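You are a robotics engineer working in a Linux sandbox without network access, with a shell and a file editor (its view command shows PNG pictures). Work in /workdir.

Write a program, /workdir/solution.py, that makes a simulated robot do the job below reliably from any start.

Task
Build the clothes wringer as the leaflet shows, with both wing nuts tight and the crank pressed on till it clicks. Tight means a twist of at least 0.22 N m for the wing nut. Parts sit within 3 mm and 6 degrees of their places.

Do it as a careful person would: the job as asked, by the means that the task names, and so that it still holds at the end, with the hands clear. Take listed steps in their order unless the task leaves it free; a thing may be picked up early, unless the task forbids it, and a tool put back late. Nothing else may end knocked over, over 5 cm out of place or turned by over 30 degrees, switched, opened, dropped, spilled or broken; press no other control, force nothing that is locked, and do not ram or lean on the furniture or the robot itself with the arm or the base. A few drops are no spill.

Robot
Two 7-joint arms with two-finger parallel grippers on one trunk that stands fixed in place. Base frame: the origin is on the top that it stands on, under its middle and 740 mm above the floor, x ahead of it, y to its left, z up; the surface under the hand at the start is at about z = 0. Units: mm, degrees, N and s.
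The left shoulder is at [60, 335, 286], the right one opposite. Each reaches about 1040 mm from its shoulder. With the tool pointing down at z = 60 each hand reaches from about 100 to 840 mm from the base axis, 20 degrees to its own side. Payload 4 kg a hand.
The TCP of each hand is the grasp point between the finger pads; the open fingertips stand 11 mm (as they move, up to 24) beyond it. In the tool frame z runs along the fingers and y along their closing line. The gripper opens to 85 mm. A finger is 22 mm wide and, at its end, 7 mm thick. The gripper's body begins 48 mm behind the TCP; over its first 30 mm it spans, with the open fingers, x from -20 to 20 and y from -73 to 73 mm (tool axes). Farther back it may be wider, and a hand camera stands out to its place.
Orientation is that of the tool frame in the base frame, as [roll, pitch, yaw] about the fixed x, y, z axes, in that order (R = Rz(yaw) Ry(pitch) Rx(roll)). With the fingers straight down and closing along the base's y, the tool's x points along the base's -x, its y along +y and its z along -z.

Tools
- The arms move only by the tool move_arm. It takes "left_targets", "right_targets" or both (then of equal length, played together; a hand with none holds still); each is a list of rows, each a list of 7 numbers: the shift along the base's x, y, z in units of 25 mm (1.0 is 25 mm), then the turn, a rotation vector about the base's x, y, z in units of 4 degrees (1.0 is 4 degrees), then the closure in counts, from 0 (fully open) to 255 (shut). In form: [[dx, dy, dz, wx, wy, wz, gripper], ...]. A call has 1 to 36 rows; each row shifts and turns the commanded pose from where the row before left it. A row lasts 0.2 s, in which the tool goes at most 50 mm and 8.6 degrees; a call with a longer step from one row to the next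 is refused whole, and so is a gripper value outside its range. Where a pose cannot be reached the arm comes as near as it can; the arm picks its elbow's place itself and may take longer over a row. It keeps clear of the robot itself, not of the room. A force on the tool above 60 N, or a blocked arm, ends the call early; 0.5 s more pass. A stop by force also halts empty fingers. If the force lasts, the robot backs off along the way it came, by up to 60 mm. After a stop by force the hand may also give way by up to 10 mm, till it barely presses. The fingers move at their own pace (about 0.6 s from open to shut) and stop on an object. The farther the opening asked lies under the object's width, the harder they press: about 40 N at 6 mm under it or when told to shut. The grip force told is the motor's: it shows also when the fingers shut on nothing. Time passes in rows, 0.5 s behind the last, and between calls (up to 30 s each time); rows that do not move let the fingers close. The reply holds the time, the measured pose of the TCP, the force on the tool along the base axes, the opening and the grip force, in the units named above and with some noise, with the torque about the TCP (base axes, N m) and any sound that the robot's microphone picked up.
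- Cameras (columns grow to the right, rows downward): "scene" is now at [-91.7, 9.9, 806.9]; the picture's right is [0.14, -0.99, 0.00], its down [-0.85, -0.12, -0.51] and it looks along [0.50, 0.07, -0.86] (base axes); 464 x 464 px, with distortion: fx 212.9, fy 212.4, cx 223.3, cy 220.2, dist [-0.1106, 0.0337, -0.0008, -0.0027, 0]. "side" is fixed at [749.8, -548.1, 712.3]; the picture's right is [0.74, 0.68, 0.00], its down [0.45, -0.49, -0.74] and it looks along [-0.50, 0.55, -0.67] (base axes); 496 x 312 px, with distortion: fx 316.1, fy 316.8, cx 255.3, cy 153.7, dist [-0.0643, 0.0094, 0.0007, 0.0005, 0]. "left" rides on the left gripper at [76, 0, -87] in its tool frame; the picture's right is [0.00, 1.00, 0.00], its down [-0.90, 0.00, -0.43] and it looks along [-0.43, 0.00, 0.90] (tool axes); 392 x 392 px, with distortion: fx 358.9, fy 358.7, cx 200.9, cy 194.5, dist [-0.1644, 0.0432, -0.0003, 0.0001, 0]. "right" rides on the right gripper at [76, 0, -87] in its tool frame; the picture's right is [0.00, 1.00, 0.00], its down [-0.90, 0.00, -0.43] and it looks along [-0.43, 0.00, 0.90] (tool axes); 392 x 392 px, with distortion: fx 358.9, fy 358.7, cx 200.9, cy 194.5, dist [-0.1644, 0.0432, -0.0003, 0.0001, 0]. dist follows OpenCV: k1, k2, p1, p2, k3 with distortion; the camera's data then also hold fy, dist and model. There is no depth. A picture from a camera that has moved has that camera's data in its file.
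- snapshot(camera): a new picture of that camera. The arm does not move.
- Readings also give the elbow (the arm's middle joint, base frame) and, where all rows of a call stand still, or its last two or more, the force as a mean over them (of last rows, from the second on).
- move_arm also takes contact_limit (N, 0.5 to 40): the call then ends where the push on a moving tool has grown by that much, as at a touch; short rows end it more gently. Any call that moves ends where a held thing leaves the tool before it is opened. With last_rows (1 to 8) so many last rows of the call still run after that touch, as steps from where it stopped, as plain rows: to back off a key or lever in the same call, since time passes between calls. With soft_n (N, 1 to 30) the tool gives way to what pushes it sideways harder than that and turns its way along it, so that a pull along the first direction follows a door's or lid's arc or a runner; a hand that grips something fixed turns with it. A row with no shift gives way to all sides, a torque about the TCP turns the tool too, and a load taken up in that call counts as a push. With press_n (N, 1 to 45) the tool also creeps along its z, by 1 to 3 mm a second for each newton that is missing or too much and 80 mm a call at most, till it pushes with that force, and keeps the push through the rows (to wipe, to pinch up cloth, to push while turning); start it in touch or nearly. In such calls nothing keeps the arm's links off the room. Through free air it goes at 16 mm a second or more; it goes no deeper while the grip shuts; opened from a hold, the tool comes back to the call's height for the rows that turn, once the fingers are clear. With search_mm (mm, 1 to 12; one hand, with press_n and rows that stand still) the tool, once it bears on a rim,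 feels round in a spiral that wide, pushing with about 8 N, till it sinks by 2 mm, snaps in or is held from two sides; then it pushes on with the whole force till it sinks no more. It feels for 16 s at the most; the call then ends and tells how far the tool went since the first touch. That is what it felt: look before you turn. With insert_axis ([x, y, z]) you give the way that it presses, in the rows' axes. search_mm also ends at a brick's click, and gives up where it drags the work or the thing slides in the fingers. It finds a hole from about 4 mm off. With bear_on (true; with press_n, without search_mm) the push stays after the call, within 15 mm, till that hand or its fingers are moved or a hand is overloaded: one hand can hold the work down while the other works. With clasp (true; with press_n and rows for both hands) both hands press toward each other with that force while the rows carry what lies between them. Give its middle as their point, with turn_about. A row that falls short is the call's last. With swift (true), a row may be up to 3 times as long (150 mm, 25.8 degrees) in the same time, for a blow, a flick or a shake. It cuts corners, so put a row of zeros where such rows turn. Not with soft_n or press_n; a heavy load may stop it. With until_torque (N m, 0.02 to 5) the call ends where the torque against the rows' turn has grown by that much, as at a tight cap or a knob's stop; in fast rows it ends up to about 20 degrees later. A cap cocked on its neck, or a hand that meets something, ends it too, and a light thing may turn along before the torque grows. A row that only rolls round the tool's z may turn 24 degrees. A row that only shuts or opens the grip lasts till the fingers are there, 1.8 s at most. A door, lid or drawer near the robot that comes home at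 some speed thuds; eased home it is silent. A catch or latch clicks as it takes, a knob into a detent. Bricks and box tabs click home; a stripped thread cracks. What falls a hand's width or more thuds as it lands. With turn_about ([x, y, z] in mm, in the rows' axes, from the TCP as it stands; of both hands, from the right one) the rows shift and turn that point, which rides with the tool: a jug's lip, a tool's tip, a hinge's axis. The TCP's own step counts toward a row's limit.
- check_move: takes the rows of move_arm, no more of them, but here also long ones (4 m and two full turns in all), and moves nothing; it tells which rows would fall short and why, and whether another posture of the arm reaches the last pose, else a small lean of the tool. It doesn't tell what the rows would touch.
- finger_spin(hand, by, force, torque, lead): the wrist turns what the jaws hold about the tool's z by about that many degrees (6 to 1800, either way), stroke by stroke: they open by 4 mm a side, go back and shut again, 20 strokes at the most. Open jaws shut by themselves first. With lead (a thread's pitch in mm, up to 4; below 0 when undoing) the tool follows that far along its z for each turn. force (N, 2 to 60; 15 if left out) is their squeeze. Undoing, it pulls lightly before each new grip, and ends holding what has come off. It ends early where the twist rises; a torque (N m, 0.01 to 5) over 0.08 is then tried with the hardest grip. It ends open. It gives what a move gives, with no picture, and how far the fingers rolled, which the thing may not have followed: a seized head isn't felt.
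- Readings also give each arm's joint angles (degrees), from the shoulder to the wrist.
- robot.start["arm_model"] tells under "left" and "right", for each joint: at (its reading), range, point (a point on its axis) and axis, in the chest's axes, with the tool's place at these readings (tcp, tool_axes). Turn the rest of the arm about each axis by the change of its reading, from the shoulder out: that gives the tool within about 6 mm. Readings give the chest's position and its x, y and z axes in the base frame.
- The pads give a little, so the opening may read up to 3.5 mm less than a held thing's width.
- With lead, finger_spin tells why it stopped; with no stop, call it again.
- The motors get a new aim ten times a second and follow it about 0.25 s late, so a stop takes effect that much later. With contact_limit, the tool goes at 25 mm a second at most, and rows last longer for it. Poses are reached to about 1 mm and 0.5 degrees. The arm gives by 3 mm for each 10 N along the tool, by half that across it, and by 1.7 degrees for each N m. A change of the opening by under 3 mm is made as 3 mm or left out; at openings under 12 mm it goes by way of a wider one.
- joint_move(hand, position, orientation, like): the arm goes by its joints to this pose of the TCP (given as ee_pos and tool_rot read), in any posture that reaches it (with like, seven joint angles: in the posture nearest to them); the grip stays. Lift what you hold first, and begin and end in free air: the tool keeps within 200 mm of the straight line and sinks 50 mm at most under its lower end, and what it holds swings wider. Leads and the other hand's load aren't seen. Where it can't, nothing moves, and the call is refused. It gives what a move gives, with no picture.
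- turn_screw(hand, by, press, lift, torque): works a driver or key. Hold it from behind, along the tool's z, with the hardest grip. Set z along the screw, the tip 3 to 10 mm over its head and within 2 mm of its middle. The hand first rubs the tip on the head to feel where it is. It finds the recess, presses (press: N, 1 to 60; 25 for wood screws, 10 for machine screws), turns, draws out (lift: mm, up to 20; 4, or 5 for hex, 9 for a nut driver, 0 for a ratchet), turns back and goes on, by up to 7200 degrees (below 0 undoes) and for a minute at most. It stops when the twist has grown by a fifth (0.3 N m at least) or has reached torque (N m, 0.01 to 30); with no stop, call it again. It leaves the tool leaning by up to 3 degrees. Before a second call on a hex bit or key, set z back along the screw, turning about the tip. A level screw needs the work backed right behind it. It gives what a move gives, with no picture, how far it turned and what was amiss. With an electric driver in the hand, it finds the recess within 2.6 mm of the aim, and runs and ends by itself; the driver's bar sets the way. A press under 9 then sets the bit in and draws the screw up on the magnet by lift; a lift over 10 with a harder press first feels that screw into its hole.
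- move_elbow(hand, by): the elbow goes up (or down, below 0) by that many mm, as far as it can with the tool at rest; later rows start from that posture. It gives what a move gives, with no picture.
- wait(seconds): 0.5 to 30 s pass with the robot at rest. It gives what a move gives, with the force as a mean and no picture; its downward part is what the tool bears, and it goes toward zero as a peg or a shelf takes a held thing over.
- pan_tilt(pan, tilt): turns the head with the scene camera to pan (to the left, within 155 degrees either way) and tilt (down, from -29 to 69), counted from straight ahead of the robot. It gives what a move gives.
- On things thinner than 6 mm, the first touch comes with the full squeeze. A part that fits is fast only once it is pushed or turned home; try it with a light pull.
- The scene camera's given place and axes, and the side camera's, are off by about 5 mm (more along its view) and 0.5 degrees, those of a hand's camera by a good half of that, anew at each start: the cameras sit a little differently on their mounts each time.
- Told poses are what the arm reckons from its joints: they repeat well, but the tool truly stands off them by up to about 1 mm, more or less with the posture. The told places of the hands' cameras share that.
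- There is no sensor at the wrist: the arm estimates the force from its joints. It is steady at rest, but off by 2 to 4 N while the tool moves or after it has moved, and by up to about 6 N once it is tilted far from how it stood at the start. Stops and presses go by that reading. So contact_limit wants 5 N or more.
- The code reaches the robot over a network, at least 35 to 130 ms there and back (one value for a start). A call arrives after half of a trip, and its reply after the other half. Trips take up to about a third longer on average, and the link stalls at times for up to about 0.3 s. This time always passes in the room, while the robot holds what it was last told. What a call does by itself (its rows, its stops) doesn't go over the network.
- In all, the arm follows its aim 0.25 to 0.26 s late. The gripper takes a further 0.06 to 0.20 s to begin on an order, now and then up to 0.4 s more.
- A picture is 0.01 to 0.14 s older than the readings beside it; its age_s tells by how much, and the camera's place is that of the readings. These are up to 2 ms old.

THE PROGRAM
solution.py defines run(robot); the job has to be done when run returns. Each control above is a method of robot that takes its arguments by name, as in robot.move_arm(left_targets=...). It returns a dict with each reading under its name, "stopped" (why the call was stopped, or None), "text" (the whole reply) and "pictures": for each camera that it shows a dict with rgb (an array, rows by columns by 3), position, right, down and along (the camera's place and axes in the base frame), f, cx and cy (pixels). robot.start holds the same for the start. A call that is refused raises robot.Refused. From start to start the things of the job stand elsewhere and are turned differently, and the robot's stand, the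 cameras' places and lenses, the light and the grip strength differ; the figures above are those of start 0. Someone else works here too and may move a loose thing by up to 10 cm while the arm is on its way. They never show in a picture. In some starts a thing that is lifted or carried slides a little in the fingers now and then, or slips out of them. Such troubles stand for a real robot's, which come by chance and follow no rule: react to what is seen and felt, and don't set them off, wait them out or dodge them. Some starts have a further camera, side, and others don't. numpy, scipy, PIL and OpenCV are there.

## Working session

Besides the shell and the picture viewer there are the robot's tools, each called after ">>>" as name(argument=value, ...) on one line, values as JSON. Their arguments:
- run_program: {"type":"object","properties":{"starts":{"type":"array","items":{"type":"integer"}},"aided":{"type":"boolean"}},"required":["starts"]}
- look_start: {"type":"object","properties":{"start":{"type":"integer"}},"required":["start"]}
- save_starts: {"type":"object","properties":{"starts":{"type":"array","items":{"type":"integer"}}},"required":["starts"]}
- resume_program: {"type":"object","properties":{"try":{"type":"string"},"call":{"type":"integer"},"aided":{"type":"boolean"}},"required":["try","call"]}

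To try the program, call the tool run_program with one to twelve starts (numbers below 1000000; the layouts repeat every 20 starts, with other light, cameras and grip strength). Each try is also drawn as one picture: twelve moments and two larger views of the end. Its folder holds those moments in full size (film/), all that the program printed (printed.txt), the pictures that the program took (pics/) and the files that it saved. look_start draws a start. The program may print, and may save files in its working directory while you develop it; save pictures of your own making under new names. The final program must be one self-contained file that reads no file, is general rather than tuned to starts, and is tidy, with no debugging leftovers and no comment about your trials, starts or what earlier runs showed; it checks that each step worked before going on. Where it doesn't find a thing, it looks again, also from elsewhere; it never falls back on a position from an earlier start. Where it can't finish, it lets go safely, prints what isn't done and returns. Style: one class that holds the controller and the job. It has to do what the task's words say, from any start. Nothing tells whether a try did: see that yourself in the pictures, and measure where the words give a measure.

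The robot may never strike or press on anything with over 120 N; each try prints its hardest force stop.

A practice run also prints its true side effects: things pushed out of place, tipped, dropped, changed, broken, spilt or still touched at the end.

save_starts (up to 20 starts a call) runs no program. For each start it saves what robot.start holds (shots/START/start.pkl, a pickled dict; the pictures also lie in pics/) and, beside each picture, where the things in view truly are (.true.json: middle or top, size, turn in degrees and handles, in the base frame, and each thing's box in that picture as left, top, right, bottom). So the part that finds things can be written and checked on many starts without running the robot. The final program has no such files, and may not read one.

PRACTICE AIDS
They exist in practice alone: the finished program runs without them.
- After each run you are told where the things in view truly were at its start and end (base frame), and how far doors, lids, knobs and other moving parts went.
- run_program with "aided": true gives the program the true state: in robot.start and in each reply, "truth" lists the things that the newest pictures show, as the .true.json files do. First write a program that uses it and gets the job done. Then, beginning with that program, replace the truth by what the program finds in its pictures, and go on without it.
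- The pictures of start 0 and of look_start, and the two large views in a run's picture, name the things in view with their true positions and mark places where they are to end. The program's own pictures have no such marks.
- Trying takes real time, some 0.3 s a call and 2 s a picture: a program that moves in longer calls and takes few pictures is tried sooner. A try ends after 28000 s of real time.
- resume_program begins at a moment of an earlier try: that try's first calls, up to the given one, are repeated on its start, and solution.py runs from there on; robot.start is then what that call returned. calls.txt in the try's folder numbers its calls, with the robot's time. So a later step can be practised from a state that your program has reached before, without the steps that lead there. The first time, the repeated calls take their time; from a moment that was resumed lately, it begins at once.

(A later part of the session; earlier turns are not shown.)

```bash
cd /workdir; cp -r src src_035; cat src/1_geo.py src/0_dev.py src/2_parts.py
```

```text
"""Builds the clothes wringer with two arms and their hand cameras."""
from contextlib import suppress
from functools import cache
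from itertools import product, takewhile
from types import SimpleNamespace

import cv2
import numpy as np
from scipy.spatial import ConvexHull
from scipy.spatial.transform import Rotation

X, Y, Z = np.eye(3)


# ---------------------------------------------------------------- poses (4 x 4, mm and degrees)

def shift(x=0.0, y=0.0, z=0.0):
    pose = np.eye(4)
    pose[:3, 3] = x, y, z
    return pose


def turn(axis, angle=1.0):
    pose = np.eye(4)
    pose[:3, :3] = Rotation.from_rotvec(np.multiply(axis, angle), degrees=True).as_matrix()
    return pose


def nudge(six):
    """Pose from a shift and a rotation vector."""
    return shift(*six[:3]) @ turn(six[3:])


def about(pose, six):
    """The pose shifted and turned about its own origin, along the base's axes."""
    return shift(*(pose[:3, 3] + six[:3])) @ turn(six[3:]) @ shift(*-pose[:3, 3]) @ pose


def six_of(pose):
    return np.r_[pose[:3, 3], Rotation.from_matrix(pose[:3, :3]).as_rotvec(degrees=True)]


def inv(pose):
    return np.linalg.inv(pose)


def apply(pose, points):
    return np.asarray(points, float) @ pose[:3, :3].T + pose[:3, 3]


def norm(v):
    return np.linalg.norm(v, axis=-1)


def heading(v):
    return np.degrees(np.arctan2(v[1], v[0]))


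def level(pose):
    """The pose with its z axis upright."""
    return shift(*pose[:3, 3]) @ turn(Z, heading(pose[:3, 0]))


def wrap(angle, period=360.0):
    return (angle + period / 2) % period - period / 2


# ---------------------------------------------------------------- shapes made of convex solids

def box(x, y, z):
    return np.array([(a, b, c) for a in x for b in y for c in z], float)


def lathe(axis, profile, at=(0, 0, 0), sides=24):
    """Round solid about a coordinate axis; the profile lists (place on the axis, radius)."""
    angle = np.arange(sides) * 2 * np.pi / sides
    rings = [np.c_[np.full(sides, s), r * np.cos(angle), r * np.sin(angle)] for s, r in profile]
    return np.roll(np.vstack(rings), axis, axis=1) + at


def slab(axis, span, outline):
    """A convex outline in the other two coordinates, drawn out along a coordinate axis."""
    return np.array([np.insert(np.array(p, float), axis, s) for s in span for p in outline])


def mirrored(solids, *signs):
    return list(solids) + [s * sign for sign in signs for s in solids]


def depth_in(planes, points):
    """How far the points lie inside the deepest solid (negative outside)."""
    return np.max([-(points @ p[:, :3].T + p[:, 3]).max(-1) for p in planes], axis=0)


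def make_shape(solids, spacing=2.5, rounded=(0, 0, 0)):
    """Bounding planes of the solids and sample points on their edges, save those along the direction rounded."""
    planes, samples = [], []
    for corners in solids:
        hull = ConvexHull(corners)
        normal = hull.equations[:, :3]
        planes.append(np.unique(hull.equations.round(5), axis=0))
        for i, neighbours in enumerate(hull.neighbors):
            for k, j in enumerate(neighbours):
                if j > i and normal[i] @ normal[j] < 0.9999:
                    a, b = corners[np.delete(hull.simplices[i], k)]
                    count = max(1, round(norm(b - a) / spacing))
                    for t in (np.arange(count) + 0.5) / count:
                        samples.append(np.r_[a + t * (b - a), (b - a) / norm(b - a), normal[i], normal[j]])
    point, tangent, face_a, face_b = np.split(np.array(samples), 4, axis=1)
    sharp = (face_a * face_b).sum(1) < 0.85
    angle = (np.arange(12) + 0.5)[:, None, None] * np.pi / 6
    ring = point + 0.2 * (np.cos(angle) * face_a + np.sin(angle) * np.cross(tangent, face_a))
    filled = (depth_in(planes, ring) > 0).sum(0)
    keep = (filled < 12) & ~(sharp & (filled == 6)) & (abs(tangent @ rounded) < 0.9)
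    return SimpleNamespace(planes=planes, point=point[keep], tangent=tangent[keep], face_a=face_a[keep],
                           face_b=face_b[keep], sharp=sharp[keep], corners=np.vstack(solids))
import pickle as _pk, time as _t, os as _os
np.set_printoptions(precision=2, suppress=True, linewidth=200)
def log(*a):
    with open('log.txt', 'a') as f: f.write(' '.join(' '.join(map(str,a)).split()).replace('[ ','[')+'\n')
class Spy:
    """numbers the calls, logs them and keeps the truth"""
    def __init__(s, r, n=0):
        s.r = r; s.start = r.start; s.Refused = r.Refused; s.n = n; s.truth = r.start.get('truth'); s.t0=_t.time(); s.quiet=False; s.seen={}; s.fuse=None
    def __getattr__(s, name):
        def f(**k):
            s.n += 1
            if name == 'move_arm' and s.fuse is not None and _W.load and 'contact_limit' not in k:
                rows = k[_W.hand + '_targets']
                if s.fuse < len(rows):
                    del rows[s.fuse + 4:]
                    for r in rows[s.fuse:]: r[6] = max(r[6] - 50, 0)
                    rows.append([0] * 6 + [rows[-1][6]]); del rows[36:]; s.fuse = None; s.seen = {}; log('INJECTED DROP')
                else: s.fuse -= len(rows)
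            try: o = getattr(s.r, name)(**k)
            except s.Refused as e: s.n -= 1; log('REFUSED', name, e); raise
            if name == 'snapshot':
                s.truth = o.get('truth'); s.pic = o['pictures'][k['camera']]
                for t in s.truth or []: s.seen[t['name'], tuple(np.round(np.array(t['centre'])/15))] = t
                log(f'#{s.n} snap', k['camera'])
            elif name == 'check_move': log(f'#{s.n} check', o['text'])
            else:
                h = k.get('hand') or ('left' if 'left_targets' in k else 'right')
                opt = {a: b for a, b in k.items() if 'targets' not in a and a != 'hand' and name != 'joint_move'}
                extra = [l for l in o['text'].split('\n') if l and not l.startswith(('time','left_','right_','chest','head','left joints','right joints','stopped')) and name!='move_elbow']
                log(f"#{s.n} t{o['time']:.0f}/{_t.time()-s.t0:.0f} {name if name!='move_arm' else len(k[h+'_targets'])} {h[0]}", opt or '', np.array(o[h+'_ee_pos']), np.array(o[h+'_tool_rot']), 'F', np.array(o.get(h+'_mean force', o[h+'_contact_force'])), 'T', np.array(o[h+'_torque']), 'o', o[h+'_opening'], o[h+'_grip_force'], 'j', np.round(o[h+'_joint angles']).astype(int), (o['stopped'] or '')[:110], extra or '')
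            return o
        return f
def overlay(view, items, tag, others=(), scale=2):
    im = cv2.resize(view.rgb.clip(0, 255).astype(np.uint8), None, fx=scale, fy=scale, interpolation=cv2.INTER_CUBIC)
    for i, (shape, pose) in enumerate(items):
        for q in seen_edges(view, shape, pose, items[:i] + items[i+1:] + list(others))[1]:
            cv2.circle(im, tuple(int(round(x)) for x in (q + 0.5) * scale - 0.5), 1, (0, 255, 255) if i else (255, 0, 255), -1)
    cv2.imwrite(tag + '.jpg', im[::-1, ::-1, ::-1])
    _pk.dump(dict(rgb=view.rgb.astype(np.uint8), tool=view.tool, camera=view.camera, focal=view.focal, centre=view.centre, dist=view.dist, poses=[p for _, p in items],
                  opening=_W.reading('opening'), table=_W.table[_W.hand], truth=_W.robot.truth, frame=_W.frames.get(_W.hand), nbuilt=len(_W.built), hand=_W.hand), open(tag + '.pkl', 'wb'))
def overlays(views, name, pose, tag, near):
    tag = f'o{_W.robot.n:03d}_{tag}'; ims = []
    for view in views:
        im = cv2.resize(view.rgb.clip(0, 255).astype(np.uint8), None, fx=1.5, fy=1.5, interpolation=cv2.INTER_CUBIC)
        for q in seen_edges(view, PARTS[name], pose, _W.assembly())[1]: im[tuple(np.round((q[::-1] + 0.5) * 1.5 - 0.5).astype(int))] = (255, 0, 255)
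        ims.append(im[::-1, ::-1, ::-1])
    cv2.imwrite(tag + '.jpg', np.hstack(ims))
    _pk.dump(dict(views=[dict(rgb=v.rgb.astype(np.uint8), tool=v.tool, camera=v.camera, focal=v.focal, centre=v.centre, dist=v.dist, opening=_W.reading('opening'), table=_W.table[_W.hand], poses=[]) for v in views],
                  name=name, pose=pose, near=near, truth=_W.robot.truth, frame=_W.frames[_W.hand], nbuilt=len(_W.built), fixtures=[p for _, p in _W.fixtures[len(ROBOT):]]), open(tag + '.mv', 'wb'))
def keep(w, tag):
    d = {k: v for k, v in vars(w).items() if k not in ('robot', 'state', 'todo', 'built', 'loose', 'fixtures', 'latest')}
    d['done'] = len(w.built); d['leaflet'] = [p for _, p in w.fixtures[len(ROBOT):]]
    d['latest'] = {h: SimpleNamespace(rgb=np.zeros(v.rgb.shape, np.uint8), focal=v.focal, centre=v.centre, dist=v.dist) for h, v in w.latest.items()}
    d['loose'] = [(t.name, t.pose, t.odd) for t in w.loose]
    _pk.dump(d, open(f'state_{w.robot.n}.pkl', 'wb')); log('==== KEEP', tag, w.robot.n)
def restore(w, path):
    d = _pk.load(open(path, 'rb')); n = d.pop('done')
    w.todo = STEPS[n:]; w.built = [(s.part, s.seat) for s in STEPS[:n]]; w.fixtures = ROBOT + [(LEAFLET, p) for p in d.pop('leaflet')]
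    w.loose = [make_thing(*t) for t in d.pop('loose')]
    w.clicked = False; vars(w).update(d); w.robot.n = int(path.split('_')[-1][:-4])
def truly(w, name, pose):
    ts = [t for t in (w.robot.truth or []) if t['name'].replace('wringer ', '') in ([name] if name else PARTS) and (name or 'frame' not in t['name'])]
    if not ts: return ''
    t = min(ts, key=lambda t: norm((true_pose(t) - pose)[:3, 3]))
    return f"TRUE {t['centre']} y{t['yaw']} t{t['tilt']} d{pose[:3, :3].T @ (true_pose(t) - pose)[:3, 3]}"
def dev_run(robot):
    global _W
    import traceback
    robot = Spy(robot)
    if RESUME:
        w = _W = Wringer.__new__(Wringer); w.robot = robot; restore(w, RESUME)
        w.state = robot.r.wait(seconds=0.5); robot.n += 1
    else: w = _W = Wringer(robot)
    try: w.build()
    except Exception: log(traceback.format_exc()); print(traceback.format_exc())
    log('END', w.state['time'])
def true_pose(t):
    n = t['name']; P = shift(*t['centre']) @ turn(Z, t['yaw'])
    if n == 'wringer frame': return P @ shift(z=-101)
    if n == 'drip pan': return P @ shift(z=-11)
    if 'block' in n: return P
    if n == 'crank roller': return P @ turn(Z, 90) @ shift(x=-18)
    if n == 'top roller': return P @ turn(Z, 90)
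    if n == 'leaf spring': return P @ shift(z=-9)
    if n == 'top bar': return P @ shift(z=-8)
    if n == 'wing nut': return P @ turn(X, t['tilt']) @ shift(z=-11.5)
    if n == 'wringer crank': return P @ turn(Z, -90) @ turn(X, 90) @ shift(-35, 0, 24)
    return P


# ---------------------------------------------------------------- the wringer's parts and the hand

HALF_TURN = turn(Z, 180)
DOWN = np.diag([-1.0, 1.0, -1.0, 1.0])
SIDE = {"left": 1, "right": -1}
TRAVEL = 290.0
UPRIGHT, STUD_Y, FRAME_TOP, STUD_TOP = 95.0, 18.0, 165.8, 202.0
FLOORS = (3.0, 35.0, 70.0, 110.0, 146.0, 182.0)  # heights at which loose parts are looked for
LEVELS = np.array([0.0, 4.0, 11.5, 16.8, 182.0])  # table, tray, the frame's foot, drip pan, top bar
OUTLINE_POINTS = 233
ASKEW = 3.0  # the cost of putting a part down in a way that leaves it to be turned over


def frame_solids():
    cheek = slab(0, (88.4, 101.6), [(6.85, 11.5), (37.3, 11.5), (27.9, FRAME_TOP), (9.45, FRAME_TOP), (6.85, 160.8)])
    sill = box((88.4, 101.6), (-6.85, 6.85), (11.5, 44))
    stud = lathe(2, [(FRAME_TOP, 3.8), (STUD_TOP, 3.8)], (UPRIGHT, STUD_Y, 0))
    return [box((-122, 122), (-55, 55), (2, 11.5))] + mirrored([cheek, cheek * [1, -1, 1], sill, stud], [-1, -1, 1])


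def pan_solids():
    walls = [slab(axis, (-half, half), [(inner, 0), (inner + 0.5, 0), (inner + 2.3, 3.5), (inner + 2.3, 22), (inner, 22)])
             for axis, half, inner in ((0, 70, 27), (1, 24.3, 72.8))]
    return [box((-72.8, 72.8), (-27, 27), (0, 2))] + mirrored(walls, [-1, -1, 1])


def block_solids(half):
    flange = box((8.15, 12.6), (-12.8, 12.8), (-half, half))
    return [box((-8.15, 8.15), (-6, 6), (-half, half))] + mirrored([flange], [-1, 1, 1])


ROLLER = [lathe(0, [(-79.7, 18.5), (-78.2, 20), (78.2, 20), (79.7, 18.5)], sides=32)]
COLLAR = lathe(0, [(122.3, 9), (127.5, 9)])


def shaft(end):
    return lathe(0, [(-110, 5), (end, 5)])


def spring_solids():
    def leaf(a, b, half):
        return slab(1, (-half, half), [a, b, (b[0], b[1] + 3.5), (a[0], a[1] + 3.5)])
    arm = [leaf((18, 13.6), (50.5, 8.4), 13), leaf((50.5, 8.4), (84.8, 0.5), 13), leaf((84.8, 0), (106, 0), 5.6)]
    return [leaf((-18, 13.6), (18, 13.6), 13)] + mirrored(arm, [-1, 1, 1])


def bar_solids():
    hole_rims = lathe(2, [(-0.3, 4.65), (16.3, 4.65)], (UPRIGHT, STUD_Y, 0), 16)
    return [box((-110, 110), (-29, 29), (0, 16))] + mirrored([hole_rims], [-1, -1, 1])


def nut_solids():
    wing = slab(1, (-1.8, 1.8), [(7.2, 2.6), (11.5, 2.6), (19.5, 12.2), (19.9, 21.1), (12.9, 22.7), (7.2, 12)])
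    bore_rim = lathe(2, [(11, 4.3), (12.3, 4.3)], sides=12)
    return [lathe(2, [(0, 9), (12, 9)]), bore_rim] + mirrored([wing], [-1, 1, 1])


def crank_solids():
    handle = lathe(0, [(25, 6.9), (32.3, 10.2), (63.8, 12.3), (70, 7.9)], (0, 0, -47.9))
    return [lathe(0, [(0, 11.85), (25, 11.85)]), box((16.2, 25), (-6.1, 6.1), (-54.2, -9)), handle]


def tip_reach(opening):
    """How far the fingertips stand beyond the TCP."""
    return np.sqrt(57.15 ** 2 - (opening / 2 - 5.2) ** 2) - 32.4


def pad_solids(opening):
    tip = tip_reach(opening)
    outline = [(-10.9, tip - 37.3), (10.9, tip - 37.3), (10.9, tip - 3.3), (8.1, tip), (-8.1, tip), (-10.9, tip - 3.3)]
    return mirrored([slab(1, (opening / 2, opening / 2 + 6.6), outline)], [1, -1, 1])


def finger_solids(opening):
    tip, inner = tip_reach(opening), opening / 2
    links = np.vstack([box((-13.5, 13.5), (inner, inner + 14), [tip - 37]),
                       box((-20, 20), (inner, max(inner + 31, 62)), [-48])])
    return mirrored([box((-11, 11), (inner, inner + 7.5), (tip - 37, tip)), links], [1, -1, 1])


@cache
def hand_shape(opening):
    tip, inner = tip_reach(opening), opening / 2
    knuckle = np.array([min(63 + inner / 4, 68), -67 - inner / 2])
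    links = slab(0, (-13.5, 13.5), [(inner, tip - 37), (inner + 14, tip - 37), (inner + 31.5, tip - 46), knuckle,
                                    knuckle - (4, 7), (inner, -60)])
    return make_shape(mirrored([finger_solids(opening)[0], links], [1, -1, 1]) + [
        box((-20, 20), (-42, 42), (-95, -42)), lathe(2, [(-90, 38), (-170, 46), (-350, 50)], sides=12),
        box((-53, -30), (-25, 25), (-118, -78)), box((58, 102), (-25, 25), (-115, -80)),
        box((0, 84), (-45, 45), (-160, -110))], 6)


@cache
def finger_shape(opening):
    """The fingers with a margin, as they hide things from the hand's camera."""
    return make_shape([solid + np.sign(solid - solid.mean(0)) * [1, 0.5, 1] for solid in finger_solids(opening)], 50)


def gap(a, pose_a, b, pose_b):
    """About how far apart two shapes are, up to 30; negative where they overlap."""
    between = inv(pose_a) @ pose_b
    nearest = 30.0
    for shape, points in ((a, apply(between, b.point)), (b, apply(inv(between), a.point))):
        points = points[np.all((points > shape.corners.min(0) - 30) & (points < shape.corners.max(0) + 30), axis=1)]
        if len(points):
            nearest = min(nearest, -depth_in(shape.planes, points).max())
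    return nearest


def grounded(shape, pose):
    """The pose raised or lowered till the shape touches the level z = 0."""
    return shift(z=-apply(pose, shape.corners)[:, 2].min()) @ pose


def make_rest(shape, body, up):
    """A way to lie on a level top, with points on and around the body for matching its outline."""
    pose = grounded(shape, turn(Rotation.align_vectors([Z], [up])[0].as_rotvec(degrees=True)))
    corners = apply(pose, np.vstack(body))
    low, high = corners.min(0), corners.max(0)
    margin = 4 + 0.04 * norm(high - low)
    lattice = np.arange(OUTLINE_POINTS)[:, None] * [1, 144, 0] / OUTLINE_POINTS % 1
    spots = (low - margin + lattice * (high - low + 2 * margin)) * [1, 1, 0]
    columns = spots[:, None] + np.arange(high[2], 0, -1.0)[:, None] * Z
    filled = depth_in(shape.planes[:len(body)], apply(inv(pose), columns)) > -0.3
    points, on = columns[np.arange(OUTLINE_POINTS), filled.argmax(1)], filled.any(1)
    points[~on, 2] = np.median(points[on, 2])
    return SimpleNamespace(pose=pose, points=points, on=on, radius=norm((high - low)[:2]) / 2,
                           middle=points[on].mean(0))


def make_part(body, colours, ups=(Z,), trim=(), **edges):
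    """A shape with the tints of its body (see tint), points inside the body, and the directions that can point up
    when it lies loose, the usual one first."""
    part = make_shape([*body, *trim], **edges)
    part.colours = np.array(colours)
    part.rests = [make_rest(part, body, up) for up in ups]
    part.radius = part.rests[0].radius
    points = np.random.default_rng(0).uniform(np.vstack(body).min(0), np.vstack(body).max(0), (4000, 3))
    part.core = points[depth_in(part.planes[:len(body)], points) > 0.4][:200]
    return part


WOOD = np.array([(0.0, 0.0, 0.1), (0.05, -0.08, -0.4)])
PAPER = [(-0.14, 0.2, 0.25), (-0.14, 0.2, -0.2)]
GLARE = (-0.23, 0.29, 0.8)
GREEN = [(-0.42, 0.12, -0.25), (-0.27, 0.08, -0.5)]
BRASS = [(0.08, -0.47, -0.1), (0.0, -0.35, 0.45), (-0.17, -0.12, 0.75), (-0.21, 0.22, 0.8)]
PARTS = {
    "frame": make_part(frame_solids(), GREEN),
    "drip pan": make_part(pan_solids(), [(-0.18, 0.25, 0.0), (-0.18, 0.27, 0.55), GLARE], (Z, -Z, Y), rounded=Z),
    "bearing block": make_part(block_solids(11), BRASS, (Z, X, Y), spacing=1.5),
    "crank roller": make_part(ROLLER, [(-0.14, 0.13, 0.5), GLARE], trim=[shaft(146), COLLAR]),
    "top roller": make_part(ROLLER, [(0.42, 0.07, -0.3), (0.25, 0.1, 0.0)], trim=[shaft(110)]),
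    "pressure block": make_part(block_solids(14), [(0.11, 0.07, -0.6), (0.05, 0.15, -0.25)], (Z, X, Y), spacing=1.5),
    "leaf spring": make_part(spring_solids(), [(-0.25, 0.38, -0.45), (-0.22, 0.33, 0.1)], (Z, -Z, Y)),
    "top bar": make_part(bar_solids(), [(0.16, -0.13, -0.05), (0.1, 0.03, 0.25), (-0.05, 0.16, 0.4), GLARE], (Z, -Z, Y)),
    "wing nut": make_part(nut_solids(), BRASS, (Z, (0.32, 0.95, 0), (-0.32, 0.95, 0), (0, 0.85, -0.53)), spacing=1.5),
    "crank": make_part(crank_solids()[:2], GREEN, [(0.09, side, 0.055) for side in (1, -1)], crank_solids()[2:],
                       spacing=1.5),
}
FRAME, NUT, CRANK = PARTS["frame"], PARTS["wing nut"], PARTS["crank"]
STUD = make_shape([lathe(2, [(0, 3.8), (20, 3.8)])], 1.0)
SPIGOT = make_shape([COLLAR, lathe(0, [(127.5, 6), (144.8, 6), (146, 4.9)])], 1.0)
LEAFLET = make_shape([slab(1, (-215, 215), [(-5, 0), (192, 0), (134, 268)])], 10)
ROBOT = [(make_shape([box((-30, 45), (-30, 30), (0, 800))], 10), shift()),
         *[(make_shape([lathe(2, [(0, 48), (300, 48)], sides=12)], 10), shift(60, y)) for y in (335, -335)],
         (make_shape([box((-300, 900), (-900, 900), (-100, 0))], 200), shift())]


# ---------------------------------------------------------------- the steps of the leaflet

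def make_holds(width, yaws, depth, offsets=(0,), leans=(10, 20, 0, -10, -20), squeeze=8, lying=shift(), cost=0.0):
    """Tool poses in a part's own frame, with the fingertips at a depth and at an offset toward the camera.
    A positive lean makes the camera look more steeply down. The first offset and lean are the best."""
    return [SimpleNamespace(
        tool=lying @ turn(Z, yaw) @ shift(-offset, 0, depth) @ DOWN @ turn(Y, lean) @ shift(z=-tip_reach(width)),
        width=width, squeeze=squeeze, cost=cost + abs(offset - offsets[0]) / 150 + abs(lean - leans[0]) / 100)
        for yaw, offset, lean in product(yaws, offsets, leans)]


def make_pinches(width, at, across=Y, offsets=(0,), squeeze=8, cost=0.0):
    """Holds from all round, with the fingertips at a point and closing along a direction."""
    lying = shift(*at) @ turn(Rotation.align_vectors([across], [Y])[0].as_rotvec(degrees=True))
    return [hold for lean in range(-180, 180, 15)
            for hold in make_holds(width, ENDS, 0, offsets, [lean], squeeze, lying, cost)]


def block_pinches(half):
    return [hold for width, across in ((26, X), (26, Y), (2 * half, Z)) for hold in make_pinches(width, (0, 0, 0), across)]


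def make_lies(name, rolls=(), pitches=(), upright=1):
    """Poses in which a part can be let go on a level top, each with a cost: upright, tilted so little that it
    settles upright, or, as the last choice, in another way that it can rest."""
    part = PARTS[name]
    tilts = [turn(axis, sign * angle) for axis, angles in ((X, rolls), (Y, pitches)) for angle in angles for sign in (1, -1)]
    return ([(0.0 if i < upright else ASKEW, rest.pose) for i, rest in enumerate(part.rests)]
            + [(1.3 - tilt[2, 2], grounded(part, tilt)) for tilt in tilts])


def make_step(name, seat, holds, catch, turns=(shift(), HALF_TURN), lifts=(0,), axis=Z, guide=None,
              ways=(shift(),), play=(1.5, 1.5, 1.5, 1, 1, 1), proof=(0.5, 0.3)):
    """A part and its seat in the frame. It goes in along the axis with one of the turns, and the fit gets close at
    the distance catch. lifts are heights from which it may slide home by itself; guide is a (shape, place in the
    frame) to aim by. Once in, it is looked for at each of the ways from its seat, give or take the play;
    proof is the least share of its edges and of its colour that has to show."""
    return SimpleNamespace(name=name, part=PARTS[name], seat=seat, holds=holds, catch=catch, turns=turns,
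                           lifts=lifts, axis=axis, guide=guide, ways=ways, play=play, proof=proof)


ENDS, SIDES = (0, 180), (90, 270)
AXLE = shift(z=72.7)
ROLLER_PLAY = 4.0
LENGTHWISE = (5, 1.5, 1.5, 1, 1, 1)
NUT_SEAT, NUT_THREAD, NUT_FORK = 182.0, 8.0, 22.0
ROLLER_HOLDS = make_holds(40, ENDS, -9, (20, 12, 4, -4, -12, -20, -28))
NUT_HOLDS = make_holds(40, SIDES, 5, leans=(0, 10, -10, 20, -20))
CRANK_HOLDS = [make_holds(9, [180 + side], -5, leans=[0], lying=shift(20.6, 0, -24.6) @ turn(X, side))[0]
               for side in (90, -90)]
HANDLE, HANDLE_WIDTH = (56, 0, -47.9), 24
HANDLE_HOLDS = make_holds(HANDLE_WIDTH, ENDS, -5, leans=(0, -15, -30))
ROLLED_HOLDS = [hold for roll, depth in product(range(-45, 46, 15), (-9, -3))
                for hold in make_holds(40, ENDS, depth, (0, 20, -20, 40, -40), (0, 20, -20), lying=turn(X, roll))]
FACE_HOLDS = [hold for depth, aside, lean in ((3.5, 0, 0), (5.3, 5.5, 18), (5.3, -5.5, -18)) for up in (90, -90)
              for hold in make_holds(12, ENDS, depth, [aside], [lean], lying=shift(z=6) @ turn(X, up))]
HANDLING = {  # for a part that lies awkwardly: the holds to take it by, and the ways to put it down
    "drip pan": (make_pinches(58, (0, 0, 11), Y, (0, 30, -30, 58, -58), 3)
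                 + [hold for y in (16, -16) for hold in make_pinches(22, (0, y, 11), Z, (0, 40, -40), 3)],
                 make_lies("drip pan", (25, 45, 60), (25, 45, 60))),
    "bearing block": (block_pinches(11), make_lies("bearing block", [20], [20]) + [(0.0, shift(z=11) @ turn(X, 180))]),
    "crank roller": (ROLLED_HOLDS, make_lies("crank roller", (15, 30, 45))),
    "top roller": (ROLLED_HOLDS, make_lies("top roller", (15, 30, 45))),
    "pressure block": (block_pinches(14), make_lies("pressure block", [20], [20]) + [(0.0, shift(z=14) @ turn(X, 180))]),
    "leaf spring": ([hold for z in (5, 12.5) for hold in make_pinches(26, (0, 0, z), Y, (0, 30, -30, 60, -60))]
                    + make_pinches(4, (0, 0, 15.3), Z), make_lies("leaf spring", (20, 40), (25, 45, 60))),
    "top bar": (make_pinches(58, (0, 0, 8), Y, (0, 40, -40, 90, -90))
                + [hold for y in (12, -12) for hold in make_pinches(16, (0, y, 8), Z, (0, 40, -40))],
                make_lies("top bar", (25, 45, 60), (25, 45, 60))),
    "wing nut": (FACE_HOLDS + make_pinches(18, (0, 0, 5), cost=1) + make_pinches(40, (0, 0, 12), X, cost=2),
                 make_lies("wing nut", [37])),
    "crank": ([hold for roll in range(-60, 61, 30) for hold in make_pinches(24, (12, 0, 0), turn(X, roll)[:3, 2])]
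              + make_pinches(22, (45, 0, -47.9), Z), make_lies("crank", upright=2)),
}
STEPS = [
    make_step("drip pan", shift(z=15), make_holds(58, ENDS, 10, range(12, -33, -4), squeeze=3), 5, play=LENGTHWISE),
    *[make_step("bearing block", shift(x, 0, 56), make_holds(26, SIDES, 2, (0, 4, -4)), 121, lifts=range(24, 90, 4))
      for x in (UPRIGHT, -UPRIGHT)],
    make_step("crank roller", AXLE, ROLLER_HOLDS, 17, [shift()], play=LENGTHWISE),
    make_step("top roller", shift(z=112.3), ROLLER_HOLDS, 59, play=LENGTHWISE),
    *[make_step("pressure block", shift(x, 0, 131.5), make_holds(26, SIDES, 5, (0, 4, -4)), 49)
      for x in (UPRIGHT, -UPRIGHT)],
    make_step("leaf spring", shift(z=145.5), make_holds(26, ENDS, 5, (10, 0, -10)), 21, play=LENGTHWISE),
    make_step("top bar", shift(z=166), make_holds(58, ENDS, 5, (15, 5), (20, 10, 0, -10)), 36),
    *[make_step("wing nut", shift(*stud, NUT_SEAT + NUT_THREAD), NUT_HOLDS, 12, [turn(Z, a) for a in range(0, 360, 20)],
                guide=(STUD, shift(*stud, NUT_SEAT)), play=(0.5, 0.5, 2, 0.3, 0.3, 8),
                ways=[shift(z=z) @ turn(Z, a) for z in (-1, -6) for a in range(0, 180, 20)])
      for stud in ((UPRIGHT, STUD_Y), (-UPRIGHT, -STUD_Y))],
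    make_step("crank", AXLE @ shift(128.2), CRANK_HOLDS, 18,
              [turn(X, side * roll) for roll in (60, 56, 52, 46, 40) for side in (1, -1)], axis=X,
              guide=(SPIGOT, AXLE), play=(2.5, 1.5, 0.3, 6, 6, 0.5), proof=(0.56, 0.05),
              ways=[turn(X, a) for a in range(-96, 97, 8)]),
]
POKES = [(0, 0), (1, 0), (-1, 0), (0, 1), (0, -1), (2, 0), (-2, 0), (1.2, 1.2), (-1.2, -1.2), (1.2, -1.2),
         (-1.2, 1.2), (0, 2), (0, -2), (3, 0), (-3, 0)]


@cache
def firm_holds(name):
    """Those of a part's HANDLING holds in which both pads bear on it and the rest of the hand is clear of it."""
    def firm(hold):
        x, y, z = apply(inv(hold.tool), PARTS[name].point).T
        between = y[(abs(x) < 10) & (abs(z - tip_reach(hold.width) + 18) < 15)]
        return (len(between) and min(between.max(), -between.min()) > hold.width / 2 - 2.5
                and gap(hand_shape(hold.width + 11), hold.tool, PARTS[name], shift()) > 2.5)

    return list(filter(firm, HANDLING[name][0]))


def rough_holds(thing):
    """Holds from any direction on a part that is hemmed in; it turns between the pads as they shut."""
    part, holds = thing.part, []
    points, core = apply(thing.pose, part.point), apply(thing.pose, part.core)
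    spots = [core[abs(part.core[:, 0] - x) < 20].mean(0) for x in ((0, 35, -35, 65, -65) if part.radius > 60 else [0])]
    for spot, yaw, lean, roll in product(spots, range(0, 360, 20), (0, 30, -30), (0, 15, -15)):
        tip = shift(*spot - 3 * Z) @ turn(Z, yaw) @ DOWN @ turn(Y, lean) @ turn(X, roll)
        x, y, _ = apply(inv(tip), points).T
        y = y[abs(x) < 12]
        width = round(np.ptp(y))
        if width < 73:
            tool = tip @ shift(0, y.min() + width / 2, -tip_reach(0.75 * width))
            lowest = apply(tool, box((-9, 9), (-width / 2 - 7, width / 2 + 7), [tip_reach(0.75 * width)]))[:, 2].min()
            tool = shift(z=max(points[:, 2].min() + 1.5 - lowest, 0)) @ tool
            x, _, z = apply(inv(tool), core).T
            share = np.mean(z[abs(x) < 12] < tip_reach(width))
            if share > 0.25:
                holds.append(SimpleNamespace(tool=inv(thing.pose) @ tool, width=width, squeeze=width,
                                             cost=1 - share + width / 40 + norm(spot - thing.middle) / 60))
    return holds


# ---------------------------------------------------------------- the arms' reach

def lean_of(pose):
    """Rotation vector that leans a tool from pointing straight down to this pose."""
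    axis = np.cross(-Z, pose[:3, 2])
    return axis / max(norm(axis), 1e-9) * np.degrees(np.arctan2(norm(axis), -pose[2, 2]))


def yaw_of(pose):
    return heading((turn(-lean_of(pose)) @ pose @ DOWN)[:3, 0])


def tool_at(point, yaw, lean=(0, 0, 0)):
    return shift(*point) @ turn(lean) @ turn(Z, yaw) @ DOWN


def overhead(point, yaw):
    """The tool pose at which the hand's camera is at the point and looks straight down."""
    return tool_at(point, yaw) @ turn(Y, 25) @ shift(-76, 0, 87)


def wrist_from_shoulder(hand, pose):
    return apply(pose, [0, 0, -310]) - [60, 332 * SIDE[hand], 286]


def easy_yaw(hand, pose):
    """The yaw at which the last joint is near the middle of its range."""
    return heading(wrist_from_shoulder(hand, pose)) + 175 * SIDE[hand]


def strain(hand, pose):
    """How awkward a pose is for the arm: about 1 where a joint reaches its end or the arm nears the robot."""
    wrist = wrist_from_shoulder(hand, pose)
    span = norm(wrist)
    if not 250 < span < 705:
        return 10.0
    out = np.r_[wrist[:2], 0] / norm(wrist[:2])
    pitch = np.arcsin(wrist[2] / span) - np.arccos((span ** 2 + 314 ** 2 - 421 ** 2) / (2 * span * 314))
    bend = np.degrees(np.arccos((np.cos(pitch) * out + np.sin(pitch) * Z) @ pose[:3, 2]))
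    roll = abs(wrap(yaw_of(pose) - easy_yaw(hand, pose)))
    shoulder = np.array([60, 332 * SIDE[hand]])
    to_mast = norm(shoulder + np.clip(-shoulder @ out[:2], 0, norm(wrist[:2])) * out[:2])
    to_body = max(min(to_mast, norm(wrist[:2] + [0, 2 * shoulder[1]]) - 35), 75)
    return (roll / 200) ** 6 + (bend / 115) ** 16 + (235 / span) ** 10 + (span / 720) ** 12 + (95 / to_body) ** 10


def effort(hand, pose):
    """How awkward it is to come down to a pose, and to work at its lean."""
    if pose[2, 2] > -0.3:
        return 10.0
    raised = shift(z=max(TRAVEL - pose[2, 3], 0)) @ pose
    return strain(hand, pose) + 0.15 * min(strain(hand, raised), 3) + 0.6 * (1 + pose[2, 2])


def backed(tool, distance):
    """The tool moved up, as far as that slides its pads along what is between them."""
    way = Z - tool[2, 1] * tool[:3, 1]
    return shift(*distance * way / norm(way)) @ tool
```

```bash
cd /workdir; cat src/3_vis.py
```

```text
# ---------------------------------------------------------------- pictures and fitting shapes to them

MERIT = np.array([1.0, 0.6, 0.0])  # the weights of edges and of colour


def camera_of(picture):
    camera = np.eye(4)
    camera[:3] = np.c_[picture["right"], picture["down"], picture["along"], picture["position"]]
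    return camera


def make_view(picture, tool, mount, opening, table):
    """A hand camera's picture, with the poses of the tool and the camera; table is the table's tint."""
    rgb = picture["rgb"].astype(np.float32)
    tone = cv2.GaussianBlur(rgb / 255, (0, 0), 0.7)
    view = SimpleNamespace(
        rgb=rgb, tool=tool, camera=tool @ mount, blockers=[(finger_shape(round(opening)), tool)],
        tint=tint(255 * tone) - table, likenesses={}, fingers=np.zeros(rgb.shape[:2], np.float32),
        slopes=[cv2.Scharr(tone, cv2.CV_32F, *order, scale=1 / 32) for order in ((1, 0), (0, 1))],
        level=cv2.GaussianBlur(norm(tone), (0, 0), 3) + 0.25 * np.median(norm(tone)),
        focal=np.array([picture["f"], picture.get("fy", picture["f"])]),
        centre=np.array([picture["cx"], picture["cy"]]), dist=np.array(picture.get("dist", np.zeros(5)), float))
    for solid in finger_solids(opening):
        pixels = project(view, apply(tool, solid[:, None] * 0.5 + solid * 0.5).reshape(-1, 3))
        cv2.fillConvexPoly(view.fingers, cv2.convexHull(pixels.astype(np.int32)), 1.0)
    return view


def project(view, points, camera=None):
    """Pixels of base-frame points; points outside the field of view land far outside the picture."""
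    local = apply(inv(view.camera if camera is None else camera), points)
    flat = local[..., :2] / np.maximum(local[..., 2:], 1.0)
    x, y = flat[..., 0], flat[..., 1]
    k1, k2, p1, p2, k3 = view.dist
    r2 = np.minimum(x * x + y * y, 1.2)
    bent = flat * (1 + r2 * (k1 + r2 * (k2 + r2 * k3)))[..., None]
    bent += np.stack([2 * p1 * x * y + p2 * (r2 + 2 * x * x), p1 * (r2 + 2 * y * y) + 2 * p2 * x * y], -1)
    return np.clip(bent * view.focal + view.centre, -3000, 3000)


def at_height(view, pixels, z):
    """Where the rays of these pixels meet the level z."""
    matrix = np.array([[view.focal[0], 0, view.centre[0]], [0, view.focal[1], view.centre[1]], [0, 0, 1]])
    flat = cv2.undistortPoints(np.array(pixels, float).reshape(-1, 1, 2), matrix, view.dist)[:, 0]
    rays = np.c_[flat, np.ones(len(flat))] @ view.camera[:3, :3].T
    return view.camera[:3, 3] + rays * (z - view.camera[2, 3]) / np.minimum(rays[:, 2:], -0.05)


def in_picture(view, pixels, margin=3):
    return np.all((pixels > margin) & (pixels < np.array(view.rgb.shape[1::-1]) - 1 - margin), axis=-1)


def sample(image, pixels):
    pixels = pixels.astype(np.float32)
    return cv2.remap(image, pixels[..., 0], pixels[..., 1], cv2.INTER_LINEAR, borderMode=cv2.BORDER_REPLICATE)


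def hidden(shape, pose, points, eye):
    """Which of the base-frame points the shape hides from the eye."""
    back = inv(pose)
    points, eye = apply(back, points), apply(back, eye)
    result = np.zeros(len(points), bool)
    for planes in shape.planes:
        near = points @ planes[:, :3].T + planes[:, 3] + 0.15
        rise = planes[:, :3] @ eye + planes[:, 3] + 0.15 - near
        cross = -near / np.where(np.abs(rise) < 1e-9, 1e-9, rise)
        result |= np.where(rise < 0, cross, 0).max(1).clip(0) < np.where(rise >= 0, cross, 1).min(1).clip(None, 1)
    return result


def in_sight(view, points, others):
    """Which of the points are in the picture and hidden neither by the fingers nor by the other things."""
    seen = in_picture(view, project(view, points))
    for shape, pose in [*view.blockers, *others]:
        seen[seen] = ~hidden(shape, pose, points[seen], view.camera[:3, 3])
    return seen


def seen_edges(view, shape, pose, others=()):
    """Edge points of the shape that the view shows: own-frame points, their pixels and normals in the picture."""
    sight = apply(inv(pose), view.camera[:3, 3]) - shape.point
    front_a, front_b = (sight * shape.face_a).sum(1) > 0, (sight * shape.face_b).sum(1) > 0
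    index = np.flatnonzero((front_a != front_b) | (front_a & shape.sharp))
    index = index[in_sight(view, apply(pose, shape.point[index]), [(shape, pose), *others])]
    points = shape.point[index]
    pixels = project(view, apply(pose, points))
    along = project(view, apply(pose, points + shape.tangent[index])) - pixels
    keep = norm(along) > 0.25 * view.focal[0] / norm(sight[index])
    return points[keep], pixels[keep], (along[:, ::-1] * [1, -1] / norm(along)[:, None].clip(1e-6))[keep]


def edge_strength(view, pixels, normals):
    """Colour change across the given normals, less the change along the edge."""
    right, down = (sample(slope, pixels) for slope in view.slopes)
    nx, ny = normals[..., :1], normals[..., 1:]
    return (norm(right * nx + down * ny) - 0.7 * norm(down * nx - right * ny)).clip(0)


def nearest_edges(view, pixels, normals, reach):
    """Distance along each normal to the picture's best edge within reach, and a weight for it."""
    steps = np.arange(-reach - 1, reach + 1.01, 0.5)
    strength = edge_strength(view, pixels[:, None] + steps[:, None] * normals[:, None], normals[:, None])
    strength /= sample(view.level, pixels[:, None])
    before, middle, after = strength[:, :-2], strength[:, 1:-1], strength[:, 2:]
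    merit = np.where((middle >= before) & (middle > after), middle / (middle + 0.02), 0)
    best = (merit * np.exp(-0.5 * (steps[1:-1] / (0.8 * reach)) ** 2)).argmax(1)
    before, middle, after, merit = (a[np.arange(len(best)), best] for a in (before, middle, after, merit))
    fraction = 0.5 * (before - after) / np.minimum(before - 2 * middle + after, -1e-6)
    return steps[1:-1][best] + 0.5 * fraction.clip(-1, 1), merit ** 2


def fit(scene, slack, start=None, reaches=(8, 6, 4, 3, 2, 2)):
    """Finds the numbers for which scene(numbers), a list of (view, camera pose, shape, pose, other things),
    lies on the pictures' edges. slack is how far each number may be from zero."""
    slack = np.array(slack, float)
    numbers = np.zeros(len(slack)) if start is None else np.array(start, float)
    for reach in reaches:
        marks = []
        for view, camera, shape, pose, others in scene(numbers):
            view.camera = camera
            points, pixels, normals = seen_edges(view, shape, pose, others)
            offset, weight = nearest_edges(view, pixels, normals, reach) if len(points) else (np.zeros(0),) * 2
            marks.append((points, pixels + offset[:, None] * normals, normals, weight))

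        def misses(values):
            return np.concatenate([((project(view, apply(pose, points), camera) - found) * normals).sum(1)
                                   for (view, camera, _, pose, _), (points, found, normals, _)
                                   in zip(scene(values), marks)])

        weight = np.concatenate([mark[3] for mark in marks])
        miss = misses(numbers)
        slope = np.stack([(misses(numbers + 0.01 * unit) - miss) / 0.01 for unit in np.eye(len(slack))], 1)
        step = np.zeros(len(slack))
        for _ in range(5):
            trust = 0.25 * weight / (1 + ((miss + slope @ step) / (0.3 * reach)) ** 2)
            step = -np.linalg.solve(slope.T @ (slope * trust[:, None]) + np.diag(slack ** -2.0),
                                    slope.T @ (miss * trust) + numbers / slack ** 2)
        numbers = numbers + step
    return numbers


def edge_hits(view, shape, pose, others):
    """For each of the shape's visible edge points, whether it lies on an edge of the picture."""
    _, pixels, normals = seen_edges(view, shape, pose, others)
    offset, weight = nearest_edges(view, pixels, normals, 2) if len(pixels) else (np.zeros(0),) * 2
    return (np.abs(offset) < 1.2) & (weight > 0.15)


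def agreement(view, shape, pose, others=()):
    """Share of the shape's visible edges that the picture shows."""
    hits = edge_hits(view, shape, pose, others)
    return hits.sum() / max(len(hits), 16)


def tint(rgb):
    """Logarithms of red over green, of blue over green and of green."""
    red, green, blue = np.moveaxis(np.log(rgb + 4), -1, 0)
    return np.stack([red - green, blue - green, green], -1)


def likeness(view, colours):
    """For each pixel, how surely it has one of these tints, which are counted from the table's."""
    def near(anchors):
        return np.max([np.exp(-0.5 * (((view.tint - a) / (0.06, 0.08, 0.35)) ** 2).sum(-1)) for a in anchors], axis=0)

    if id(colours) not in view.likenesses:
        wanted = near(colours)
        view.likenesses[id(colours)] = (wanted / (wanted + near(WOOD) + 0.03) * (view.fingers < 0.5)).astype(np.float32)
    return view.likenesses[id(colours)]


def evidence(views, part, pose, others):
    """The shares of the part's visible edges and of its colour that the pictures show at this pose, and the number
    of these edge points."""
    core = apply(pose, part.core)
    hits = np.concatenate([edge_hits(view, part, pose, others) for view in views])
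    tints = np.concatenate([sample(likeness(view, part.colours), project(view, core[None]))[0, in_sight(view, core, others)]
                            for view in views])
    return np.array([hits.sum() / max(len(hits), 30), tints.sum() / max(len(tints), 20), max(len(hits), 30)])


def outline_match(view, like, rest, points):
    """How well the likeness fills the outline and stays out of its surroundings; points are rows of rest.points."""
    pixels = project(view, points)
    seen = in_picture(view, pixels) & (sample(view.fingers, pixels) < 0.5)
    value = sample(like, pixels) * seen
    on, off = rest.on, ~rest.on
    return (value[:, on].sum(1) / np.maximum(seen[:, on].sum(1), 0.8 * on.sum())
            - 0.7 * value[:, off].sum(1) / np.maximum(seen[:, off].sum(1), 1))


def refine(views, shape, pose, slack, others=(), reaches=(8, 6, 4, 3, 2, 2)):
    """The pose near the given one that fits the pictures best."""
    return about(pose, fit(lambda n: [(v, v.camera, shape, about(pose, n), others) for v in views], slack, reaches=reaches))


def best_pose(views, part, starts, slack, others, twins=()):
    """The pose near any of the starts that the pictures bear out best. Given several pictures, the best poses are
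    also shaken out of any false fit, and tried with the twins, turns that leave the outline much the same."""
    def polished(start):
        pose = start @ nudge(fit(lambda n: [(v, v.camera, part, start @ nudge(n), others) for v in views], slack))
        edges, colour, count = evidence(views, part, pose, others)
        return (edges - 0.5) * count / usual + MERIT[1] * colour, pose

    usual = evidence(views, part, starts[0], others)[2]
    rng, ranking = np.random.default_rng(0), [polished(start) for start in starts]
    for _ in range(3 if len(views) > 1 else 0):
        ranking = sorted(ranking, key=lambda entry: -entry[0])[:4]
        ranking += [polished(pose @ change) for _, pose in ranking
                    for change in [*twins, *map(nudge, rng.normal(0, slack, (4, 6)))]]
    return max(ranking, key=lambda entry: entry[0])[1]


def make_thing(name, pose, odd=False):
    """A loose part; odd means that it leans on something or can roll."""
    part = PARTS[name]
    return SimpleNamespace(name=name, part=part, pose=pose, odd=odd, middle=apply(pose, part.core.mean(0)),
                           rest=max(part.rests, key=lambda rest: rest.pose[2, :3] @ pose[2, :3]))


def tilt_slack(thing):
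    return 120 / thing.part.radius if thing.odd or thing.part is CRANK else 0.2


def settled(thing):
    """The thing's pose without any tilt that the way it rests does not allow."""
    if thing.odd:
        return thing.pose
    yaw = heading((thing.pose @ inv(thing.rest.pose))[:3, 0])
    return shift(*thing.pose[:3, 3]) @ turn(Z, yaw) @ shift(*-thing.rest.pose[:3, 3]) @ thing.rest.pose


def relocate(views, thing, others, moves=((0, 0, 0),), sink=1.0):
    """Renews a loose thing's pose, trying it at each of the moves; gives how well the last picture agrees.
    A small thing's height shows poorly, so it is drawn toward the nearest floor."""
    tilt = tilt_slack(thing)
    poses = [refine(views, thing.part, shift(*move) @ settled(thing), [3, 3, sink, tilt, tilt, 4], others) for move in moves]
    thing.pose = max(poses, key=lambda pose: sum(agreement(view, thing.part, pose, others) for view in views))
    if len(views) > 1 and thing.part.radius < 30:
        errors = LEVELS - apply(thing.pose, thing.part.corners)[:, 2].min()
        weights, sight = np.exp(-errors ** 2 / 2), (views[-1].camera - thing.pose)[:3, 3]
        thing.pose = shift(*sight / sight[2] * 0.8 * (errors @ weights) / (weights.sum() + 0.02)) @ thing.pose
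    return agreement(views[-1], thing.part, thing.pose, others)


def guesses(view, like, rest, pixel, floor):
    """The poses near a pixel at which the outline matches best: for each fitting turn one, or a row of three."""
    centre = at_height(view, [pixel], floor + rest.middle[2])[0]
    steps = np.linspace(-1, 1, 5 if rest.radius < 60 else 9) * (2 + 0.15 * rest.radius)
    shifts = np.array([centre + (a, b, 0) for a in steps for b in steps])
    yaws = np.linspace(0, 360, int(24 + 0.4 * rest.radius) // 2 * 2, endpoint=False)
    turned = [turn(Z, yaw) @ shift(*-rest.middle) for yaw in yaws]
    points = np.array([apply(t, rest.points) for t in turned])[:, None] + shifts[:, None]
    match = outline_match(view, like, rest, points.reshape(-1, OUTLINE_POINTS, 3)).reshape(len(yaws), -1)
    best = match.max(1)
    peaks = np.flatnonzero((best >= np.roll(best, 1)) & (best > np.roll(best, -1)))
    return [(best[i], shift(*shifts[match[i].argmax()]) @ turned[i] @ rest.pose @ shift(along), rest)
            for i in peaks[np.argsort(-best[peaks])][:5] for along in ((0,) if rest.radius < 60 else (0, -8, 8))]


def search(view, name, others, floor, near=None):
    """Sightings of a part that lies loose at about this height, anywhere or near a point; the others are known."""
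    part = PARTS[name]
    like = likeness(view, part.colours)
    size = 0.55 * part.radius * view.focal[0] / max(view.camera[2, 3] - floor, 100)
    mass = cv2.GaussianBlur(cv2.resize(like, None, fx=0.5, fy=0.5, interpolation=cv2.INTER_AREA), (0, 0), size / 2)
    rows, columns = np.nonzero((mass == cv2.dilate(mass, np.ones((9, 9)))) & (mass > 0.05))
    pixels = 2 * np.c_[columns, rows][np.argsort(-mass[rows, columns])] + 0.5
    if len(pixels):
        points = at_height(view, pixels, floor + 17)
        close = near is None or norm((points - near)[:, :2]) < 35 + 0.4 * part.radius
        pixels = pixels[in_sight(view, points, others) & close]
    sightings = []
    for pixel in pixels[:10]:
        options = [guess for rest in part.rests for guess in guesses(view, like, rest, pixel, floor)]
        for match, pose, rest in options:
            if match > max(0.2, *(0.6 * option[0] for option in options)):
                thing = make_thing(name, refine([view], part, pose, [4, 4, 1, 0.3, 0.3, 8], reaches=(6, 4, 3, 2, 2)))
                points = apply(thing.pose @ inv(rest.pose), rest.points)
                match = agreement(view, part, thing.pose, others) + 0.6 * outline_match(view, like, rest, points[None])[0]
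                shown = in_sight(view, points[rest.on], others).mean()
                thing.score = match * min(shown + 0.15, 1) + 0.1 * (len(part.rests) > 1 and rest is part.rests[0])
                sightings.append(thing)
    return sorted(sightings, key=lambda sighting: -sighting.score)


def triangulated(views, eye, thing):
    """A sighting moved along the line from the eye, and a long one pitched, till its outline fits all the views."""
    sight = (eye - thing.middle) / norm(eye - thing.middle)
    pitches = (0, 6, -6, 14, -14, 24, -24, 36, -36) if thing.part.radius > 60 else (0,)
    poses = [shift(*thing.middle + distance * sight) @ turn(level(thing.pose)[:3, 1], pitch) @ shift(*-thing.middle) @ thing.pose
             for pitch in pitches for distance in range(-24, 25, 3)]
    points = np.array([apply(pose @ inv(thing.rest.pose), thing.rest.points) for pose in poses])
    return poses[np.argmax(sum(outline_match(view, likeness(view, thing.part.colours), thing.rest, points) for view in views))]


def righted(name, pose):
    """Of the poses at which the part looks the same, the most upright."""
    twins = range(0, 360, 1) if "roller" in name else (0, 180) if "block" in name else (0,)
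    return max((pose @ turn(X, roll) for roll in twins), key=lambda twin: twin[2, 2])


def locate(views, name, others, floors, near):
    """The loose part near a point, however it lies, from pictures taken from several sides; None if it is not there."""
    part, starts = PARTS[name], []
    for view, floor in product(views, floors):
        for thing in search(view, name, others, floor, near)[:8]:
            starts += [thing.pose, triangulated(views, view.camera[:3, 3], thing)]
    starts = sorted(starts, key=lambda pose: -evidence(views, part, pose, others) @ MERIT)[:30]
    if not starts:
        return None
    tilt, flip = 3 + 200 / part.radius, shift(z=np.ptp(part.corners[:, 2]) + 2 * part.corners[:, 2].min()) @ turn(X, 180)
    pose = best_pose(views, part, starts, [2 + part.radius / 40, 2, 2, tilt, tilt / 1.5, tilt / 1.5], others, [flip])
    thing = make_thing(name, righted(name, pose))
    thing.shown = evidence(views, part, pose, others)  #DEV
    askew = norm(apply(settled(thing), part.corners) - apply(thing.pose, part.corners)).max()
    thing.odd = askew > 1.8 or part is NUT and thing.rest is not part.rests[0]
    shown = evidence(views, part, pose, others)
    return thing if shown @ MERIT > 0.8 and shown[2] > 0.25 * evidence(views, part, pose, ())[2] else None


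def track_frame(views, frame, built):
    """The pose of the frame, which stood at this one and may have been pushed; built lists its (part, place)s."""
    def fitted(pose):
        return [(part, pose @ place) for part, place in built]

    def match(view, pose):
        points = apply(frame, FRAME.core)
        bare = ~np.any([hidden(*other, points, view.camera[:3, 3]) for other in fitted(frame)] + [points[:, 2] < 0], axis=0)
        pixels = project(view, apply(pose, FRAME.core[bare]) + shifts[:, None])
        seen = in_picture(view, pixels) & (sample(view.fingers, pixels) < 0.5)
        return ((sample(likeness(view, FRAME.colours), pixels) - 0.4) * seen).sum(1)

    shifts, starts = np.array(list(product(range(-114, 115, 6), range(-114, 115, 6), [0]))), []
    for turned in (frame @ turn(Z, yaw) for yaw in range(-32, 33, 4)):
        matches = sum(match(view, turned) for view in views)
        starts.append((matches.max(), shift(*shifts[matches.argmax()]) @ turned))
    starts = [frame] + [start for _, start in sorted(starts, key=lambda entry: -entry[0])[:3]]
    poses = [refine(views, FRAME, start, [4, 4, 0.01, 0.01, 0.01, 3], fitted(start)) for start in starts]
    shown = [evidence(views, FRAME, pose, fitted(pose))[0] for pose in poses]
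    return poses[np.argmax(shown)] if max(shown) > 0.45 else None


def find_leaflet(views):
    """The leaflet's stand as a list of one obstacle: a wide pale face whose foot is turned to the robot."""
    grid = np.stack(np.meshgrid(np.arange(100, 700, 4.0), np.arange(-700, 700, 4.0), 0, indexing="ij"), -1)[:, :, 0]
    pale = np.full(grid.shape[:2], np.nan, np.float32)
    for view in views:
        pixels = project(view, grid)
        seen = in_picture(view, pixels) & (sample(view.fingers, pixels) < 0.5)
        pale[seen] = np.fmax(pale, sample(likeness(view, PAPER), pixels))[seen]
    band = cv2.blur(np.nan_to_num(pale, nan=0.4), (105, 5))
    rise = band[5:] - 0.7 * band[:-5]
    row, column = np.unravel_index(rise.argmax(), rise.shape)
    return [(LEAFLET, shift(*grid[row + 2, column]))] if rise.max() > 0.5 else []


def in_hand(view, part, held, others=()):
    """The part's pose in the tool's frame, near the given one: it can sink and tip between the pads."""
    axes = shift(z=15) @ turn(Y, np.degrees(np.arctan2(-view.tool[2, 0], -view.tool[2, 2])))

    def moved(six):
        return axes @ nudge(six) @ inv(axes) @ held
    return moved(fit(lambda six: [(view, view.camera, part, view.tool @ moved(six), others)], [0.8, 0.3, 3, 0.3, 2, 0.4],
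                     reaches=(12, 10, 8, 6, 4, 3, 2, 2)))
```

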